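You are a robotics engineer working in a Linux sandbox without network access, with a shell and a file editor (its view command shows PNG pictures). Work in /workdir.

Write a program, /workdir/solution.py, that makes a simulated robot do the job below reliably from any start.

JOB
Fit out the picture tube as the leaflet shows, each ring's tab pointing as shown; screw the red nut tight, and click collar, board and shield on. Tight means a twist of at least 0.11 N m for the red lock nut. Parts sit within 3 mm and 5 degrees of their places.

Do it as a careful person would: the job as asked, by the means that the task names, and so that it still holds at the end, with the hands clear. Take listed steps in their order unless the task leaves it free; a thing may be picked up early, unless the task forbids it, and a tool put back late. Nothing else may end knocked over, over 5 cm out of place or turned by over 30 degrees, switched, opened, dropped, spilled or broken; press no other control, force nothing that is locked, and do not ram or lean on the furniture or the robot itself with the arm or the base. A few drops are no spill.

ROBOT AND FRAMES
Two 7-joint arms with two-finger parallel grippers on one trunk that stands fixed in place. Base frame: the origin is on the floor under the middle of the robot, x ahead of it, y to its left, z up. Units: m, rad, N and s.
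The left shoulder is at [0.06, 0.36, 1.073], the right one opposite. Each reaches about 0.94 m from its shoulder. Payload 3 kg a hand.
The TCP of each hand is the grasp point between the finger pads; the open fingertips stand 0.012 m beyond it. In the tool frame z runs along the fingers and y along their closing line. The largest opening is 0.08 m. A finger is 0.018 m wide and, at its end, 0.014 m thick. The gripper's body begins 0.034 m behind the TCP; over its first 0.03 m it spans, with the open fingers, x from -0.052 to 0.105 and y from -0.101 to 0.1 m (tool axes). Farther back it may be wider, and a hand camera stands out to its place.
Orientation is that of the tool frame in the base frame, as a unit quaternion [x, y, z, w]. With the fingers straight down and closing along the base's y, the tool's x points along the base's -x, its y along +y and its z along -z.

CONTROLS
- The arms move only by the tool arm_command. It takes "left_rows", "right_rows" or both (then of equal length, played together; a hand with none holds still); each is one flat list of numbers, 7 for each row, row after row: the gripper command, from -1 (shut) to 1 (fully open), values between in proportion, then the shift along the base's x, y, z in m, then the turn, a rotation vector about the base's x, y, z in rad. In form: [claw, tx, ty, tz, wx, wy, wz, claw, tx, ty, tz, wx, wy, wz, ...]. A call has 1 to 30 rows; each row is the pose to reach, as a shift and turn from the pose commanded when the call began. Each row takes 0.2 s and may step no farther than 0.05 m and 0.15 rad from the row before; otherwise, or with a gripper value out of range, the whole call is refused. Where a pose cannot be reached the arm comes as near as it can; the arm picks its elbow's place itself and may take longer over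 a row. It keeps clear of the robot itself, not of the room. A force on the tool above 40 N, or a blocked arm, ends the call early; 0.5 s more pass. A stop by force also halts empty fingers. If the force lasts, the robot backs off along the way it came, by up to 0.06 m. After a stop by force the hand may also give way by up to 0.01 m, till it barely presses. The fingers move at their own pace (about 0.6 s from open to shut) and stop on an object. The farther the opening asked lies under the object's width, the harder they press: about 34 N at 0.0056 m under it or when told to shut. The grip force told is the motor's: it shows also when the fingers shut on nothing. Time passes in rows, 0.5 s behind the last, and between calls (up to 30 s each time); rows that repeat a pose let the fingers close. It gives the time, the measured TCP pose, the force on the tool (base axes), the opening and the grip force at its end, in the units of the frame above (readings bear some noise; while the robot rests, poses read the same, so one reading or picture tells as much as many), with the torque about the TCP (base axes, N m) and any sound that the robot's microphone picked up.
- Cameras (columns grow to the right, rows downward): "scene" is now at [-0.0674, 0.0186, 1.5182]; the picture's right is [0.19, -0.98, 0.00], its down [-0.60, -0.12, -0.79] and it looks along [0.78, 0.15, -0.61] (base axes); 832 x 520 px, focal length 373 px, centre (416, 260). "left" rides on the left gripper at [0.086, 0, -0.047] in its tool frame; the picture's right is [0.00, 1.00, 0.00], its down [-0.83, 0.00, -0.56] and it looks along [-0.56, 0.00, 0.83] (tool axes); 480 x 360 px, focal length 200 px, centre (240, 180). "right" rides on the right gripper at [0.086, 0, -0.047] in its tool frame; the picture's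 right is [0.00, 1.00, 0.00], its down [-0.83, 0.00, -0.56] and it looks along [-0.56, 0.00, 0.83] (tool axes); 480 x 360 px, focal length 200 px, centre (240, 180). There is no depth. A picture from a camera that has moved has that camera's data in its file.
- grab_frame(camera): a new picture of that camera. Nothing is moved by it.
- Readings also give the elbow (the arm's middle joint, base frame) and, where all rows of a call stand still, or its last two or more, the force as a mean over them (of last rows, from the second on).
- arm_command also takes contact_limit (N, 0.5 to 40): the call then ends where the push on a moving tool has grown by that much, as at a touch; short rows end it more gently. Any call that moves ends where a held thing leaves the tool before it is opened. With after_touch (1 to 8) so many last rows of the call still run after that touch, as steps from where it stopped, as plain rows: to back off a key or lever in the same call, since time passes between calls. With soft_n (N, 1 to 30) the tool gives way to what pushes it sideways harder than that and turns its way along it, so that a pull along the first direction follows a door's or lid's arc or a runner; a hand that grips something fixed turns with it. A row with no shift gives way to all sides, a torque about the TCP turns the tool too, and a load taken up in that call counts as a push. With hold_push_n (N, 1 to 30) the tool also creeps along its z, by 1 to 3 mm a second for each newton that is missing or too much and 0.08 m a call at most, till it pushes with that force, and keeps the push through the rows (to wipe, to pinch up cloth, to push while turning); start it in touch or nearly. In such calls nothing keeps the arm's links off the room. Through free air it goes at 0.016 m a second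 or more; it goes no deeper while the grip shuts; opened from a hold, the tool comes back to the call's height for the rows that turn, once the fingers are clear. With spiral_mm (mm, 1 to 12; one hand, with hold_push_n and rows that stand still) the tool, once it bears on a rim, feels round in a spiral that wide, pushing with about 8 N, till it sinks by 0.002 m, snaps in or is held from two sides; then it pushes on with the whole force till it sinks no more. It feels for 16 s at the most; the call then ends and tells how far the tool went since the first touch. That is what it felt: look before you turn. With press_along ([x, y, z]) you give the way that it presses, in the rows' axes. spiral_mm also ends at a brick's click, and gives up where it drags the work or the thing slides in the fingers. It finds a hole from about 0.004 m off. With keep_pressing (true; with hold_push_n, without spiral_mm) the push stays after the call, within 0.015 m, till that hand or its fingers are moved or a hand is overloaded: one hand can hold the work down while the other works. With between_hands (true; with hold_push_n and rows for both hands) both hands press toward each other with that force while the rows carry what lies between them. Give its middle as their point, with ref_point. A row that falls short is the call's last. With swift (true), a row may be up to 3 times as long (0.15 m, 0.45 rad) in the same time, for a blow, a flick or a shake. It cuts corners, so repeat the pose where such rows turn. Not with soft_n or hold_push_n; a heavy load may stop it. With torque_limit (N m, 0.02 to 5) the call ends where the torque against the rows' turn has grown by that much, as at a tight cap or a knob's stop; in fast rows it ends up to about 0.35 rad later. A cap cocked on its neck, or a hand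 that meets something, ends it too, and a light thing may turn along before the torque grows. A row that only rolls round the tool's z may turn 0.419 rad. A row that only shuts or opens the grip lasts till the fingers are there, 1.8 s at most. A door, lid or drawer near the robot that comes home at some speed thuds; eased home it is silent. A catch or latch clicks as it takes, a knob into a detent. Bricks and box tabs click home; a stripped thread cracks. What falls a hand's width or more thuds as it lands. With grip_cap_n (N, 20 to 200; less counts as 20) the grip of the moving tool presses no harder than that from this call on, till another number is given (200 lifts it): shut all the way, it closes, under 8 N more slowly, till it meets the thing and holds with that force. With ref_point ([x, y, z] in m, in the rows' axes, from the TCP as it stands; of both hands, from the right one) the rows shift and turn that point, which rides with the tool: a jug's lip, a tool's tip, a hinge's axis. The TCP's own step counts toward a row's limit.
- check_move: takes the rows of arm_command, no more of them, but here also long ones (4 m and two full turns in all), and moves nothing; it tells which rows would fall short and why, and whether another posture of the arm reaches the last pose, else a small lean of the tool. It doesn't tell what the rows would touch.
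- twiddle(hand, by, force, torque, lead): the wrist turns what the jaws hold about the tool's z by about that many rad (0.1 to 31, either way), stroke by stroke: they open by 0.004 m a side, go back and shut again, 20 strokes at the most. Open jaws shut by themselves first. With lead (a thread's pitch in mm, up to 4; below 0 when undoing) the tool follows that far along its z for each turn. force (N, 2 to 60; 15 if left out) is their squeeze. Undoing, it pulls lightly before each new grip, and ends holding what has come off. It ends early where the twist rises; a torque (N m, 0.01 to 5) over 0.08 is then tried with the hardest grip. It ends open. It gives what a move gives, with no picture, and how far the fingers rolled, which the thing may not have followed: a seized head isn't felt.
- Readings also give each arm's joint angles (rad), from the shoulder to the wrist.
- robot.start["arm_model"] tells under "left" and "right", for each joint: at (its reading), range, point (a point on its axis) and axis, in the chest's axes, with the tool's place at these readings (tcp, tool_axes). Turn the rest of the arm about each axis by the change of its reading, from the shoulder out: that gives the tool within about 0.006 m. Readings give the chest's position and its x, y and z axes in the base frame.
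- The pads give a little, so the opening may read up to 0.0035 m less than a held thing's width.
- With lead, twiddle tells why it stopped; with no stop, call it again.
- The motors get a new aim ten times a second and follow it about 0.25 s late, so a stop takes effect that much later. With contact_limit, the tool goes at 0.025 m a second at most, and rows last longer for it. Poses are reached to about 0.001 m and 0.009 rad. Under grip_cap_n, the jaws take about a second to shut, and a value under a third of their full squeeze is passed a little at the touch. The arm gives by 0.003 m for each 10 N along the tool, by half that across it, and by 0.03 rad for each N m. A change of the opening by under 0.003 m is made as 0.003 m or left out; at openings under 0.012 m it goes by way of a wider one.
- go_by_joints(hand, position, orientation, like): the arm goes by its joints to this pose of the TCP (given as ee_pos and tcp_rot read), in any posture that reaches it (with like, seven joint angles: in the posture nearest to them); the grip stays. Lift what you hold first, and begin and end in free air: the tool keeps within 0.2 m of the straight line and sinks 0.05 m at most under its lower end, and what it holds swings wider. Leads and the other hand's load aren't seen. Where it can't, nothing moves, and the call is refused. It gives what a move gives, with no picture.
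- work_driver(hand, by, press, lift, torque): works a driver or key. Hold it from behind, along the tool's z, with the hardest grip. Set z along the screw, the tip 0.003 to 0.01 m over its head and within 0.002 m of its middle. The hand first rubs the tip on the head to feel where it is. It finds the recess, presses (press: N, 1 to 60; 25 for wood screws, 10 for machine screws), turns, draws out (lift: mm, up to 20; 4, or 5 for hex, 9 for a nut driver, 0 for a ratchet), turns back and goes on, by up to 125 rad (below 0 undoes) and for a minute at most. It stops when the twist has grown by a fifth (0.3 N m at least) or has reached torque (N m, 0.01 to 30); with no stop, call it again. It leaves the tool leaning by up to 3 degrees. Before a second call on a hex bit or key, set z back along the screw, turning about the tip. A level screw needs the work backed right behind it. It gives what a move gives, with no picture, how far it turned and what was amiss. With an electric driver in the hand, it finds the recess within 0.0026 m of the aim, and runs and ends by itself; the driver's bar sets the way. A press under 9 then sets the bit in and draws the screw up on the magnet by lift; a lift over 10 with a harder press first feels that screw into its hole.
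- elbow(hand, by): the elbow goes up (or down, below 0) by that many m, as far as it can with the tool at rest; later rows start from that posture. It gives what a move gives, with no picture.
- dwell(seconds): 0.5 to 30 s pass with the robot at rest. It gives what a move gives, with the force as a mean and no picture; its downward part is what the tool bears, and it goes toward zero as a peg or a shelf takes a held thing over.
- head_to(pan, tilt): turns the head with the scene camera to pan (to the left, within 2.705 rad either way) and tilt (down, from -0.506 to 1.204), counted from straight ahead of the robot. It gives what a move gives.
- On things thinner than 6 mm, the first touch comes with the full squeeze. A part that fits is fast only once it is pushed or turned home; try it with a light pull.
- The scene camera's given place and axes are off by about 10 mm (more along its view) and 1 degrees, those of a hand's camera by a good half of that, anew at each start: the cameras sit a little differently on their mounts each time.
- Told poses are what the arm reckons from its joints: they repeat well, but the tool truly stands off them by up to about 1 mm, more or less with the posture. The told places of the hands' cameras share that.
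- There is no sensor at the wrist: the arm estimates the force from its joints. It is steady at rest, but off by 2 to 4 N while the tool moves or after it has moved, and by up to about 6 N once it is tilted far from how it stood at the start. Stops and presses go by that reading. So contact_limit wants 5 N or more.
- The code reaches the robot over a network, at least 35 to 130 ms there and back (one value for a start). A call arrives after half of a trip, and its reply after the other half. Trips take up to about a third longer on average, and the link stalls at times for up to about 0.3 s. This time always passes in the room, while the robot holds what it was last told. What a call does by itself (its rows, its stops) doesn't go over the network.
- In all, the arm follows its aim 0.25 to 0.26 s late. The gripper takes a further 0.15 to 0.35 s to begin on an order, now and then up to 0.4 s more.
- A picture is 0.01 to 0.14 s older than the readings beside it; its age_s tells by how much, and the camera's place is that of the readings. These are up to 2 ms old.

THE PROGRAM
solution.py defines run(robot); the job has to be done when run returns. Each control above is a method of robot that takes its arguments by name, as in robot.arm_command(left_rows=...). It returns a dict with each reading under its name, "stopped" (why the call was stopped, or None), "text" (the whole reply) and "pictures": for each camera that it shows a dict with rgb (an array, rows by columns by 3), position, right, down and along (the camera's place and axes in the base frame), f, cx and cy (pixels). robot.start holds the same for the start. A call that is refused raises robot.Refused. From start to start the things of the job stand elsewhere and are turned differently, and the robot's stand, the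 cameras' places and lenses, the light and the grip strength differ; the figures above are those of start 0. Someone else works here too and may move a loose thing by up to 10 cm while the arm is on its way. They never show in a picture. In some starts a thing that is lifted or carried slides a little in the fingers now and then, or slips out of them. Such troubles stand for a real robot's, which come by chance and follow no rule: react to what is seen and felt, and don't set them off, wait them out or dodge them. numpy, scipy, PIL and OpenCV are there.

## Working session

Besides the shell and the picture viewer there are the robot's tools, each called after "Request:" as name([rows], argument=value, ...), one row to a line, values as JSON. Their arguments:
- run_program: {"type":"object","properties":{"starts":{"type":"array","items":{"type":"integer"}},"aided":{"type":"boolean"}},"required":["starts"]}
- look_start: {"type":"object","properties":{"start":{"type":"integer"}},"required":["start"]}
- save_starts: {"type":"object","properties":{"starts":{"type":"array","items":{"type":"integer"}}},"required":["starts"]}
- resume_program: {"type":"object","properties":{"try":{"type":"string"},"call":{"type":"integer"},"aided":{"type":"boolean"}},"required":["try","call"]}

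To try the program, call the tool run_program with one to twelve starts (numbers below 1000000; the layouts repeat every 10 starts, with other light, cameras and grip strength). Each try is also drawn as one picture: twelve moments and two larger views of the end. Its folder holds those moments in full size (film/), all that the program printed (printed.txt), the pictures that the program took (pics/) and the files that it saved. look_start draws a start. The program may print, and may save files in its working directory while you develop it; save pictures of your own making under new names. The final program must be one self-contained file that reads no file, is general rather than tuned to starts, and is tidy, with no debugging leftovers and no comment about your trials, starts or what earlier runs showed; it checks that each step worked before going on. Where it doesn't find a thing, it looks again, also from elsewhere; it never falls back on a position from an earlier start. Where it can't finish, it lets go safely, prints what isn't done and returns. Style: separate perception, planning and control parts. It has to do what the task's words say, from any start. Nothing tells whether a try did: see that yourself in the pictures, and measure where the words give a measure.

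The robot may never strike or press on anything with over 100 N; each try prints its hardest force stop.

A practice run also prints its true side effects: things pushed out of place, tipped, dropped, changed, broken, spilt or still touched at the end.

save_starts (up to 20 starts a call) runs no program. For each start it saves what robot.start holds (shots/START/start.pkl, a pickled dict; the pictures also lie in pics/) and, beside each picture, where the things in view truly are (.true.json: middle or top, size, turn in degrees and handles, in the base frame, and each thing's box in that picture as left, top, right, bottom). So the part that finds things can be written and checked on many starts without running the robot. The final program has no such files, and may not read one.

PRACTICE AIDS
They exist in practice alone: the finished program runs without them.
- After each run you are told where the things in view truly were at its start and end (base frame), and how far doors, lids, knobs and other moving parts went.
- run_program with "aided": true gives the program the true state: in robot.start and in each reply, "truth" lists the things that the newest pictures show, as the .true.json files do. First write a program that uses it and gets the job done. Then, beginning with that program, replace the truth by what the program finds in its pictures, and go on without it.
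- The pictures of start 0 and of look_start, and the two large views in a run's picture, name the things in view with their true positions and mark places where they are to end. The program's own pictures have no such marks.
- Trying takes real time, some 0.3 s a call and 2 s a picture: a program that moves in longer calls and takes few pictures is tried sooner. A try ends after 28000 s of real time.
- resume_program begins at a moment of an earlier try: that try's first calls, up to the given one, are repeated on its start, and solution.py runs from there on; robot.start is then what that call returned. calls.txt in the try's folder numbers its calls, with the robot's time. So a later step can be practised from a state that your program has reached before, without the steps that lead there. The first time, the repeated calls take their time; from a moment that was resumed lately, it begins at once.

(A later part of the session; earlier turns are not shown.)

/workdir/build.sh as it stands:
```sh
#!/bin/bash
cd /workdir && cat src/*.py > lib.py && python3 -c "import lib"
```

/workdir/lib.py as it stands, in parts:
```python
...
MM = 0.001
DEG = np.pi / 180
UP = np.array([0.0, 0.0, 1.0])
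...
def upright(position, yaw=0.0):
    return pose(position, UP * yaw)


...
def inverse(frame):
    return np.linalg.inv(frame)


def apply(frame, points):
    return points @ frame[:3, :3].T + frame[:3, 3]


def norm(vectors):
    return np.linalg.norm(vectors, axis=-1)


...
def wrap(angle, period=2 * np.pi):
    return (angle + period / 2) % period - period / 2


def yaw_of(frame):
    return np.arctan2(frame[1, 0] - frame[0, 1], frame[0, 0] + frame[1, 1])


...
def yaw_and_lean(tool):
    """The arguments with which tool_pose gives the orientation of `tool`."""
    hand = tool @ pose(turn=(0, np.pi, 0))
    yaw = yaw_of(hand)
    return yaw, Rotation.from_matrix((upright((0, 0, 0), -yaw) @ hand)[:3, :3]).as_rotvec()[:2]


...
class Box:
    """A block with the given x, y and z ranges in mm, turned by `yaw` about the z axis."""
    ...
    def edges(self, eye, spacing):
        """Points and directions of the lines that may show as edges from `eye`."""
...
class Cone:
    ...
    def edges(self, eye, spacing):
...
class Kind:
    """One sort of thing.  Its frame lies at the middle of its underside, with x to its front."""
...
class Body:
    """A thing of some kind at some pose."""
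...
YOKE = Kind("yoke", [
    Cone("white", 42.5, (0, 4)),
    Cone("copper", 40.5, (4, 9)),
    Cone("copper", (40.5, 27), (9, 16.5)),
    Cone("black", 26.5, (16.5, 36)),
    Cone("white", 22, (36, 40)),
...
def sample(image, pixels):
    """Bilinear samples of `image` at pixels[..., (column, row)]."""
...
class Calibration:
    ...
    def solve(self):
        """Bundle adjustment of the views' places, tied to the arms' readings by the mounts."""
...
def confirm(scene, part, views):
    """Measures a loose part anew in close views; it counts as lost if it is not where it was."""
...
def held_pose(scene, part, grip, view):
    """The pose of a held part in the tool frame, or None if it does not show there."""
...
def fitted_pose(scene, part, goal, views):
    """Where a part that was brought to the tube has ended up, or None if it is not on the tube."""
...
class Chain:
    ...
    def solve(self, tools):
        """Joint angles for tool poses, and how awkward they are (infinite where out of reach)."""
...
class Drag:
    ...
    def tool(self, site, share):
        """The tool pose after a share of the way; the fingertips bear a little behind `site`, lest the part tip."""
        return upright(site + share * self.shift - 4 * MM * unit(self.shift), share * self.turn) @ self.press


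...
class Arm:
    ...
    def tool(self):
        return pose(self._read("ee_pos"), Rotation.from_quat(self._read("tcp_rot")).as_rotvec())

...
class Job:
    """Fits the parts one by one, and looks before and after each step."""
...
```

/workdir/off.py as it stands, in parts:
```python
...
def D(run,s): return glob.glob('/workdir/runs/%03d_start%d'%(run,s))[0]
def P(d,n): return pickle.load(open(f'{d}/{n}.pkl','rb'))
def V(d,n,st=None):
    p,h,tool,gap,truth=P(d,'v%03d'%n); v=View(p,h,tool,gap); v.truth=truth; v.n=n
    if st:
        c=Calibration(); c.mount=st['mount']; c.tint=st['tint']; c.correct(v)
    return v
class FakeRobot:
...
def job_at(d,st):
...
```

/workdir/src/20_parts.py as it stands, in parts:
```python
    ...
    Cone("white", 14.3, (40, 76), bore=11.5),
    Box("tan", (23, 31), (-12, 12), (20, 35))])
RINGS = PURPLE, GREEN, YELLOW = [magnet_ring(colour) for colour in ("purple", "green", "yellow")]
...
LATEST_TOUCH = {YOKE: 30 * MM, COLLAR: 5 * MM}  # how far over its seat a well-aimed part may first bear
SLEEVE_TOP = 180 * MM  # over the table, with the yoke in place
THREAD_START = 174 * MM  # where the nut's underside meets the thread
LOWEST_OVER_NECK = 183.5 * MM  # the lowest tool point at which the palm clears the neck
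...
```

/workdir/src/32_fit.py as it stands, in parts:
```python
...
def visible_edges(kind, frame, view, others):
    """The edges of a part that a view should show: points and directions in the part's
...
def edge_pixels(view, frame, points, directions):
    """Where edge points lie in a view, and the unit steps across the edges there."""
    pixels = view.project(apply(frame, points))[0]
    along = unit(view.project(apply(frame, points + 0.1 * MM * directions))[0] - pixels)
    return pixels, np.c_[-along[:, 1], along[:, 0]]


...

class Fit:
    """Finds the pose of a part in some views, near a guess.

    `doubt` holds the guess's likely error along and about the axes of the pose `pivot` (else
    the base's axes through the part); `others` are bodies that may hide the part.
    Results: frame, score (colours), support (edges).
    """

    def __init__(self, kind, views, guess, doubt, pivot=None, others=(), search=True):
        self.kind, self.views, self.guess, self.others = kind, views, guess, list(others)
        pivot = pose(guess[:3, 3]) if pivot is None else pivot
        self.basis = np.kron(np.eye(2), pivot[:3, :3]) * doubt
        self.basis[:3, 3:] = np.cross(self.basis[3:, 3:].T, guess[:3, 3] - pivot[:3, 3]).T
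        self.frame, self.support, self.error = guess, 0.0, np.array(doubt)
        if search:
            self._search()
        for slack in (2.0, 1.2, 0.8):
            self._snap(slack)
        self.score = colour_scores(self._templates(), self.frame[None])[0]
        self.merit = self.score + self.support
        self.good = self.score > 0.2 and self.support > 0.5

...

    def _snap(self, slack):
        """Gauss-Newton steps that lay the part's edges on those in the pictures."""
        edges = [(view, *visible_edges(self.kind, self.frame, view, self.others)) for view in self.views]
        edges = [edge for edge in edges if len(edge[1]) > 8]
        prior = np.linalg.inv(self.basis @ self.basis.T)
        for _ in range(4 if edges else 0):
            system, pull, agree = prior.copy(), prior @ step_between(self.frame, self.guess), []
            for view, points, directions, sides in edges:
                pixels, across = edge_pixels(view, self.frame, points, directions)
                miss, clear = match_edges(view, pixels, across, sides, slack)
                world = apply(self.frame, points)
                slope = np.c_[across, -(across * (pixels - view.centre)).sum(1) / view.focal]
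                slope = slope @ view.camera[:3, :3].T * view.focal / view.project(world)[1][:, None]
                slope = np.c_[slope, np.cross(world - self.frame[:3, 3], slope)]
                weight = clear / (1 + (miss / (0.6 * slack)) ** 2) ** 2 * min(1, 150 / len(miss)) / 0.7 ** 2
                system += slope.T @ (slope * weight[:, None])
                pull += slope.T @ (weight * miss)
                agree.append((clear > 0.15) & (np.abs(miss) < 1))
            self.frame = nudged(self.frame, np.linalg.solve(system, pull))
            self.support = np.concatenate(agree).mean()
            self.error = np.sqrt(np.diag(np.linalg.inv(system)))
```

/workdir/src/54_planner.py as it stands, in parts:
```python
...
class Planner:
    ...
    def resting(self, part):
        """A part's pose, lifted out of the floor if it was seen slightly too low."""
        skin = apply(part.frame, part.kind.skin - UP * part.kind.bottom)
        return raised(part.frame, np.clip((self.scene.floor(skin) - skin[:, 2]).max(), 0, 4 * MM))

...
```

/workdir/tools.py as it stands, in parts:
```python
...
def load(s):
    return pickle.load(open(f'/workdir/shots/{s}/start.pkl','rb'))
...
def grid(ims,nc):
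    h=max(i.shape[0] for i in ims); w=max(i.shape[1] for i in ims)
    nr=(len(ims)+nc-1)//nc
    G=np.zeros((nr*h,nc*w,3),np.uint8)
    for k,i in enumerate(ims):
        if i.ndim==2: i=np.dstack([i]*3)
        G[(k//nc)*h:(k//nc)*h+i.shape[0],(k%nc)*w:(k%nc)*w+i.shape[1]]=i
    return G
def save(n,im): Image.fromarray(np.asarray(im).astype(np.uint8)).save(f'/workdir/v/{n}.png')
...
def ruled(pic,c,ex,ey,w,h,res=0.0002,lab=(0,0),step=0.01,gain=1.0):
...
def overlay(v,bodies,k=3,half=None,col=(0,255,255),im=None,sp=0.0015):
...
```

View /workdir/v/a.png

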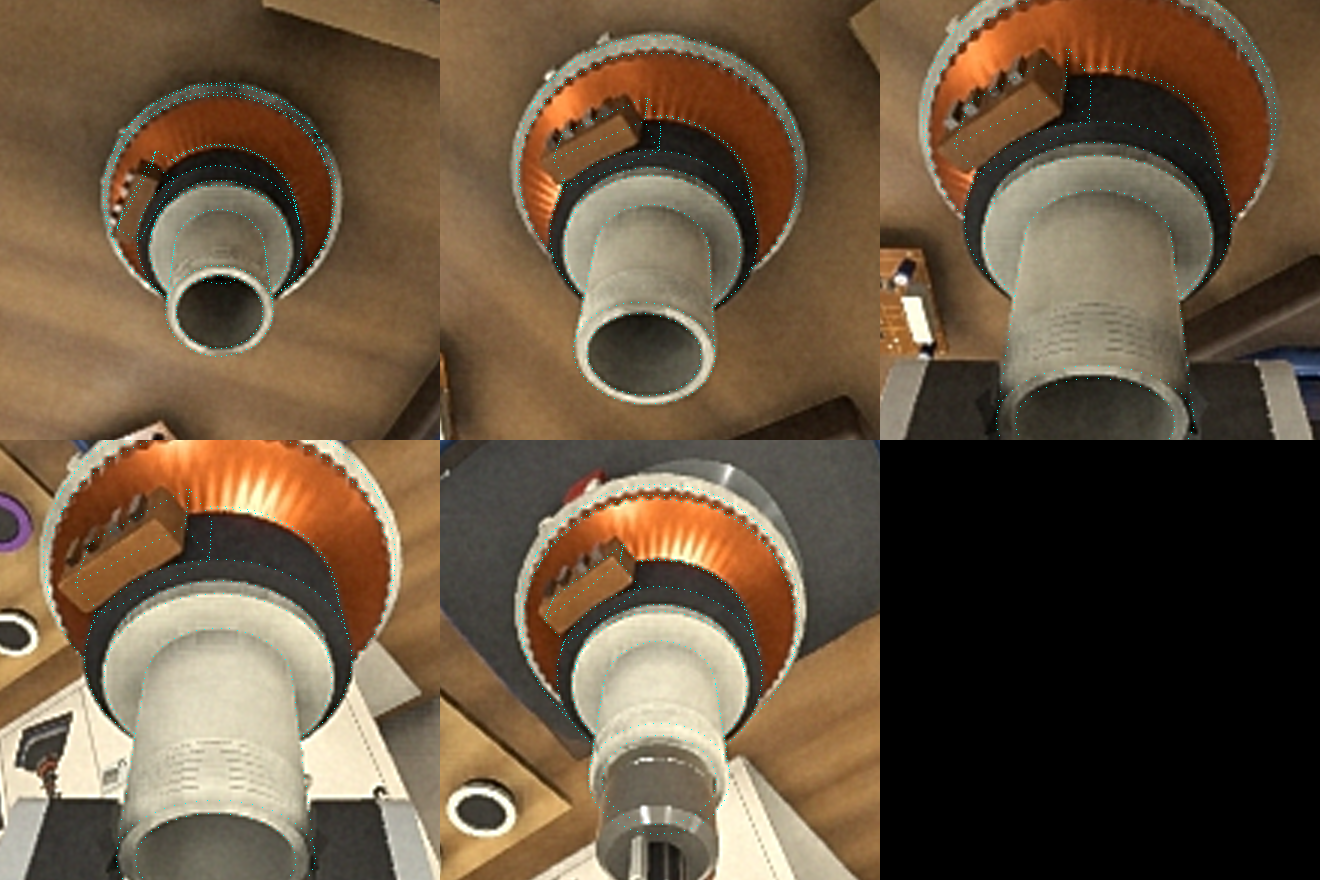

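```bash
cd /workdir; cat > t.py <<'E'
from off import *
import tools
ims=[]
for s,n in ((7,36),(9,29),(5,25)):
    d=D(18,s); import os
    if not os.path.exists(d+'/held_pose%03d.pkl'%n): print(sorted(glob.glob(d+'/held*'))[:7]); continue
    st,b=P(d,'held_pose%03d'%n); j=job_at(d,st); sc=j.scene; p=sc.parts[b[0]]; v=V(d,n,st); g=held_pose(sc,p,b[1],v); f=v.tool@(b[1] if g is None else g)
    t=[t for t in v.truth if 'deflection' in t['name']][0]; f=f@upright((0,0,0),wrap((t['yaw']-90)*DEG-yaw_of(f)))
    pic=dict(rgb=v.rgb,position=v.eye,right=v.camera[:3,0],down=v.camera[:3,1],along=v.camera[:3,2],f=v.focal,cx=240,cy=180)
    for z in (35,20,2): ims.append(tools.ruled(pic,apply(f,np.array([0.035,0,z*MM])),-f[:3,1],f[:3,0],0.05,0.04,0.0001,lab=(0,0.035),step=0.005))
save('a',grid(ims,3))
E
OMP_NUM_THREADS=1 python3 t.py
```

```text
(no output)
```

View /workdir/v/a.png

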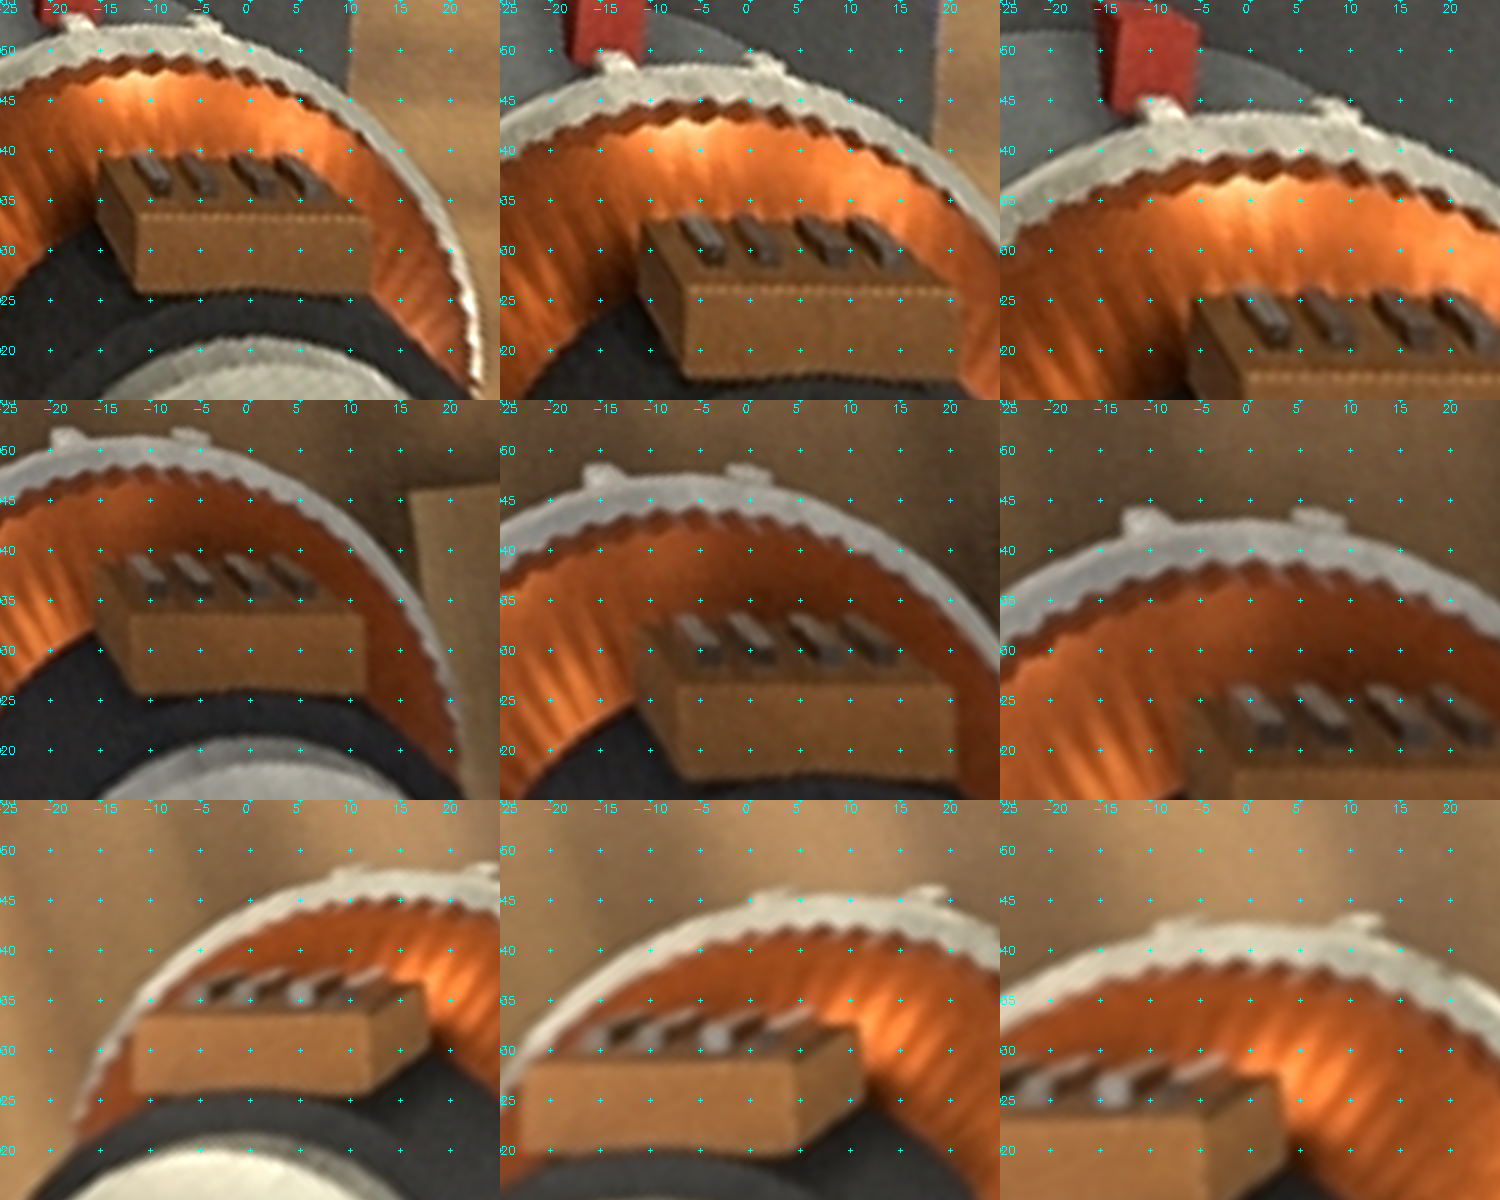

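```bash
cd /workdir; python3 - <<'E'
p='src/20_parts.py'; s=open(p).read()
s=s.replace('''    Box("tan", (23, 31), (-12, 12), (20, 35))])''','''    Box("tan", (23, 33.7), (-11.8, 11.8), (21, 35)),
    Box("white", (40, 44), (7, 11), (-6, 3)),
    Box("white", (40, 44), (-11, -7), (-6, 3))])''')
s=s.replace("SLEEVE_TOP = 180 * MM  # over the table, with the yoke in place\n","")
open(p,'w').write(s)
p='src/54_planner.py'; s=open(p).read()
s=s.replace("skin = apply(part.frame, part.kind.skin - UP * part.kind.bottom)","skin = apply(part.frame, part.kind.skin)")
open(p,'w').write(s)
E
./build.sh; cat > t.py <<'E'
from off import *
import time
for s in (7,9,5):
    d=D(18,s)
    for fn in sorted(glob.glob(d+'/held*.pkl')+glob.glob(d+'/confirm*.pkl')):
        st,b=pickle.load(open(fn,'rb'))
        if b[0]!=1: continue
        j=job_at(d,st); sc=j.scene; p=sc.parts[1]; out=[]; f0=p.frame.copy()
        for e in (-8,-4,0,4,8):
            if 'held' in fn:
                v=V(d,b[2],st); t=[t for t in v.truth if 'deflection' in t['name']][0]; ty=(t['yaw']-90)*DEG
                g0=b[1]@upright((0,0,0),wrap(ty-yaw_of(v.tool@b[1]))+e*DEG); g=held_pose(sc,p,g0,v); f=None if g is None else v.tool@g
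            else:
                vs=[V(d,k,st) for k in b[1]]; p.views=[V(d,k,st) for k in b[2]]; t=[t for t in vs[-1].truth if 'deflection' in t['name']][0]; ty=(t['yaw']-90)*DEG
                p.frame=f0@upright((0,0,0),wrap(ty-yaw_of(f0))+e*DEG); confirm(sc,p,vs); f=None if p.lost else p.frame
            out.append('None' if f is None else '%.1f'%(wrap(yaw_of(f)-ty)/DEG))
        print(s,fn[-16:],out)
E
OMP_NUM_THREADS=1 python3 t.py
```

```text
7 7/confirm028.pkl ['-5.7', '-3.6', '-3.5', '-3.4', '-3.2']
7 7/confirm035.pkl ['-0.9', '-0.9', '-0.9', '-0.9', '-0.9']
7 held_pose029.pkl ['-7.3', '-2.7', '0.4', '4.1', '8.4']
7 held_pose030.pkl ['-7.7', '-3.0', '0.2', '4.0', '7.8']
7 held_pose036.pkl ['-7.1', '-3.1', '-0.4', '2.5', '7.2']
7 held_pose037.pkl ['-7.4', '-4.3', '-0.2', '2.5', '7.3']
9 9/confirm024.pkl ['0.5', '3.4', '2.6', '3.5', '0.2']
9 9/confirm028.pkl ['-0.7', '-0.7', '-0.7', '-0.7', '-0.7']
9 held_pose025.pkl ['None', 'None', 'None', 'None', 'None']
9 held_pose026.pkl ['None', 'None', 'None', 'None', 'None']
9 held_pose029.pkl ['-7.4', '-3.1', '0.4', '4.4', '8.3']
9 held_pose030.pkl ['-8.0', '-3.6', '0.3', '3.4', '7.4']
5 5/confirm024.pkl ['1.4', '1.4', '1.4', '1.4', '1.7']
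5 held_pose025.pkl ['-7.7', '-3.0', '0.1', '3.8', '8.2']
5 held_pose026.pkl ['-7.7', '-4.1', '-0.3', '3.6', '8.1']
```

```bash
cd /workdir; python3 - <<'E'
p='src/32_fit.py'; s=open(p).read()
s=s.replace('''class Fit:
''','''def best_turn(kind, frame, views, others, span):
    """The turn about its axis, within `span`, at which a round part's blocks lie best on the pictures' edges."""
    blocks, body = (Kind(kind.name, [solid for solid in kind.shape if isinstance(solid, sort)]) for sort in (Box, Cone))
    turns = np.arange(-span, span, 0.4 * DEG)
    scores = -(turns / span) ** 2
    for view in views:
        points, directions, _ = visible_edges(blocks, frame, view, [Body(body, frame), *others])
        for number, turn in enumerate(turns if len(points) else ()):
            pixels, across = edge_pixels(view, frame @ upright((0, 0, 0), turn), points, directions)
            steps = np.array([across, across[:, ::-1] * (-1, 1)])
            slope, other_way = norm(sample(view.smooth, pixels + steps) - sample(view.smooth, pixels - steps))
            scores[number] += (np.maximum(slope - other_way, 0) / (slope + 0.08)).sum()
    return turns[ndimage.gaussian_filter1d(scores, 1).argmax()]


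class Fit:
''')
s=s.replace('''            self._snap(slack)
''','''            self._snap(slack)
            if kind is YOKE and slack == 2.0:
                self._turn()
''')
s=s.replace('''    def _snap(self, slack):''','''    def _turn(self):
        """Finds the turn of a part that shows it only by a few small blocks."""
        turn = upright((0, 0, 0), best_turn(self.kind, self.frame, self.views, self.others, 15 * DEG))
        self.frame = self.frame @ turn
        self.guess = self.guess @ upright((0, 0, 0), yaw_of(inverse(self.guess) @ self.frame))

    def _snap(self, slack):''')
open(p,'w').write(s)
E
./build.sh; OMP_NUM_THREADS=1 python3 t.py
```

```text
7 7/confirm028.pkl ['-0.3', '-0.3', '-0.3', '-0.3', '-0.3']
7 7/confirm035.pkl ['-0.9', '-0.9', '-0.9', '-0.9', '-0.9']
7 held_pose029.pkl ['0.1', '0.2', '0.2', '0.3', '0.2']
7 held_pose030.pkl ['0.3', '0.4', '0.5', '0.5', '0.4']
7 held_pose036.pkl ['-0.6', '-0.6', '-0.4', '-0.4', '-0.4']
7 held_pose037.pkl ['-0.3', '-0.3', '-0.3', '-0.3', '-0.3']
9 9/confirm024.pkl ['-0.3', '-0.4', '-11.8', '-11.8', '-0.4']
9 9/confirm028.pkl ['-0.7', '-0.7', '-0.7', '-0.6', '-0.7']
9 held_pose025.pkl ['None', 'None', 'None', 'None', 'None']
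9 held_pose026.pkl ['None', 'None', 'None', 'None', 'None']
9 held_pose029.pkl ['0.2', '0.6', '0.3', '0.6', '0.8']
9 held_pose030.pkl ['0.9', '1.9', '1.6', '2.0', '1.4']
5 5/confirm024.pkl ['1.5', '1.5', '1.6', '1.6', '1.6']
5 held_pose025.pkl ['0.0', '0.0', '0.4', '0.4', '0.2']
5 held_pose026.pkl ['-0.8', '-0.7', '-0.4', '-0.5', '-0.4']
```

```bash
cd /workdir; grep -n -B3 -A3 "fell short" runs/018_start7/log.txt | cut -c1-260 | head -14; ls runs/018_start7 | grep -v pkl; cat > t.py <<'E'
from off import *
d=D(18,7); j=Job(FakeRobot(d))
for n in range(85,104):
    v=V(d,n)
    if v.hand=='left': print(n,v.tool[:3,3],np.r_[yaw_and_lean(v.tool)[0],yaw_and_lean(v.tool)[1]]/DEG,j.arms[0].chain.solve(v.tool[None]))
print(j.arms[0].chain.low,j.arms[0].chain.high, P(d,'start')['arm_model']['left']['range'])
E
OMP_NUM_THREADS=1 python3 t.py
```

```text
198- 650 c357  GAUGE_TUBE
199- 650 c357   FIND tube
200- 652 c358       l arm_com {} [643.6, 8.2, 1241.9] F [0.3, -1.0, -0.4] gap 0.0799 J3 -0.635 ['left hand out of reach, approached as far as the arm can: row 2 (row 2: joint 4 at its end (1 is at the shoulder); short']
201: 652 c358     FAILED the left arm did not get through (it fell short)
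202- 652 c359       l arm_com {} [643.1, 9.5, 1243.0] F [-1.8, 0.2, -1.2] gap 0.0799 J3 -0.735 ['left hand out of reach, approached as far as the arm can: row 1 (row 1: joint 4 at its end (1 is at the shoulder); short']
203: 652 c359     FAILED the left arm did not get through (it fell short)
204- 653 c360       l arm_com {} [642.4, 10.7, 1242.8] F [-1.8, -0.1, -0.6] gap 0.0799 J3 -0.838 ['left hand out of reach, approached as far as the arm can: row 1 (row 1: joint 4 at its end (1 is at the shoulder); short']
205: 653 c360     FAILED the left arm did not get through (it fell short)
206- 654 c361       l arm_com {} [642.5, 12.2, 1243.0] F [-1.5, -1.4, -0.8] gap 0.0799 J3 -0.937 ['left hand out of reach, approached as far as the arm can: row 1 (row 1: joint 4 at its end (1 is at the shoulder); short']
207: 654 c361     FAILED the left arm did not get through (it fell short)
208- 655 c362       l arm_com {} [641.5, 13.3, 1244.1] F [-0.7, -0.5, 0.8] gap 0.0799 J3 -1.042 ['left hand out of reach, approached as far as the arm can: row 1 (row 1: joint 4 at its end (1 is at the shoulder); short']
209: 655 c362     FAILED the left arm did not get through (it fell short)
210- 656 c363       l arm_com {} [641.4, 14.9, 1244.4] F [-0.5, -2.2, -0.7] gap 0.0799 J3 -1.121 ['left hand out of reach, approached as far as the arm can: row 1 (row 1: joint 4 at its end (1 is at the shoulder); short']
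211: 656 c363     FAILED the left arm did not get through (it fell short)
calls.txt
film
film.png
log.txt
pics
printed.txt
solution.py
87 [ 0.657 -0.166  1.093] [-66.199  -0.236 -13.853] (array([[ 0.699,  0.737,  0.   ,  0.984,  0.117,  1.207, -0.487]]), array([0.037]))
88 [ 0.586 -0.116  1.145] [-53.579   0.001   4.959] (array([[ 0.741,  0.64 ,  0.   ,  0.934, -0.017,  1.652, -0.195]]), array([0.091]))
89 [ 0.741 -0.034  1.057] [-43.264  -0.042 -23.636] (array([[ 0.511,  0.577,  0.   ,  1.411,  0.143,  0.758, -0.328]]), array([0.]))
90 [ 0.659 -0.002  1.201] [-12.542  -0.003   1.242] (array([[0.542, 0.573, 0.   , 0.911, 0.007, 1.679, 0.323]]), array([0.125]))
95 [ 0.657 -0.166  1.093] [-66.195   0.071 -13.658] (array([[ 0.7  ,  0.739,  0.   ,  0.981,  0.11 ,  1.209, -0.484]]), array([0.039]))
96 [ 0.586 -0.115  1.144] [-53.498   0.146   5.513] (array([[ 0.742,  0.648,  0.   ,  0.921, -0.021,  1.666, -0.193]]), array([0.11]))
97 [ 0.686 -0.14   1.056] [-12.879   0.09  -23.849] (array([[ 0.705,  0.648,  0.   ,  1.285, -0.253,  0.852,  0.613]]), array([0.]))
98 [ 0.659 -0.002  1.202] [-12.524  -0.015   1.09 ] (array([[0.542, 0.573, 0.   , 0.909, 0.006, 1.677, 0.324]]), array([0.127]))
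99 [ 0.655 -0.007  1.208] [-14.69    0.347   1.919] (array([[0.551, 0.61 , 0.   , 0.829, 0.004, 1.737, 0.295]]), array([0.288]))
100 [ 0.659 -0.01   1.202] [-15.148   0.313   1.395] (array([[0.553, 0.62 , 0.   , 0.828, 0.002, 1.718, 0.289]]), array([0.289]))
[-2.662 -1.528 -2.662  0.62  -2.662  0.3   -3.448] [2.662 1.528 2.662 2.837 2.662 2.924 1.877] [[-2.86234, 2.86234], [-1.72788, 1.72788], [-2.86234, 2.86234], [0.10472, 3.03687], [-2.86234, 2.86234], [-0.57596, 3.12414], [-3.64774, 2.07694]]
```

```bash
cd /workdir; cat > t.py <<'E'
from off import *
ims=[]
for s,n in ((5,38),(9,42),(9,64),(7,48)):
    d=D(18,s); st,b=P(d,'fitted_pose%03d'%n); j=job_at(d,st); sc=j.scene; p=sc.parts[b[0]]
    vs=[V(d,k,st) for k in b[2]]; f=fitted_pose(sc,p,b[1],vs); v=vs[-1]
    print([ (t['name'],t['centre']) for t in v.truth if 'spacer' in t['name'] or 'magnet' in t['name'] or 'defl' in t['name']], b[1][:3,3])
    ims.append(overlay(v,[(p.kind.shape,b[1])],4,200)); ims.append(overlay(v,[(p.kind.shape,f)],4,200))
save('a',grid(ims,4))
E
OMP_NUM_THREADS=1 python3 t.py | cut -c1-420
```

```text
[('deflection yoke', [0.694, 0.132, 0.999]), ('purple magnet ring', [0.686, 0.133, 1.006]), ('white spacer', [0.767, -0.036, 0.878]), ('green magnet ring', [0.694, -0.105, 0.878]), ('white spacer', [0.769, -0.103, 0.878]), ('yellow magnet ring', [0.696, -0.172, 0.878]), ('white spacer', [0.694, 0.133, 1.01])] [0.694 0.132 1.007]
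[('deflection yoke', [0.722, 0.166, 0.999]), ('purple magnet ring', [0.723, 0.173, 1.006]), ('white spacer', [0.743, -0.026, 0.878]), ('green magnet ring', [0.667, -0.093, 0.878]), ('white spacer', [0.743, -0.093, 0.878]), ('yellow magnet ring', [0.667, -0.16, 0.878]), ('white spacer', [0.723, 0.166, 1.01])] [0.724 0.166 1.007]
[('deflection yoke', [0.723, 0.166, 0.999]), ('purple magnet ring', [0.724, 0.173, 1.006]), ('white spacer', [0.724, 0.167, 1.027]), ('green magnet ring', [0.716, 0.167, 1.015]), ('white spacer', [0.724, 0.166, 1.019]), ('yellow magnet ring', [0.723, 0.159, 1.023]), ('white spacer', [0.723, 0.167, 1.01])] [0.724 0.167 1.023]
[('deflection yoke', [0.616, -0.299, 0.999]), ('purple magnet ring', [0.622, -0.295, 1.006]), ('white spacer', [0.537, -0.478, 0.878]), ('green magnet ring', [0.436, -0.475, 0.878]), ('white spacer', [0.491, -0.527, 0.878]), ('yellow magnet ring', [0.39, -0.524, 0.878]), ('white spacer', [0.617, -0.3, 1.01])] [ 0.616 -0.3    1.007]
```

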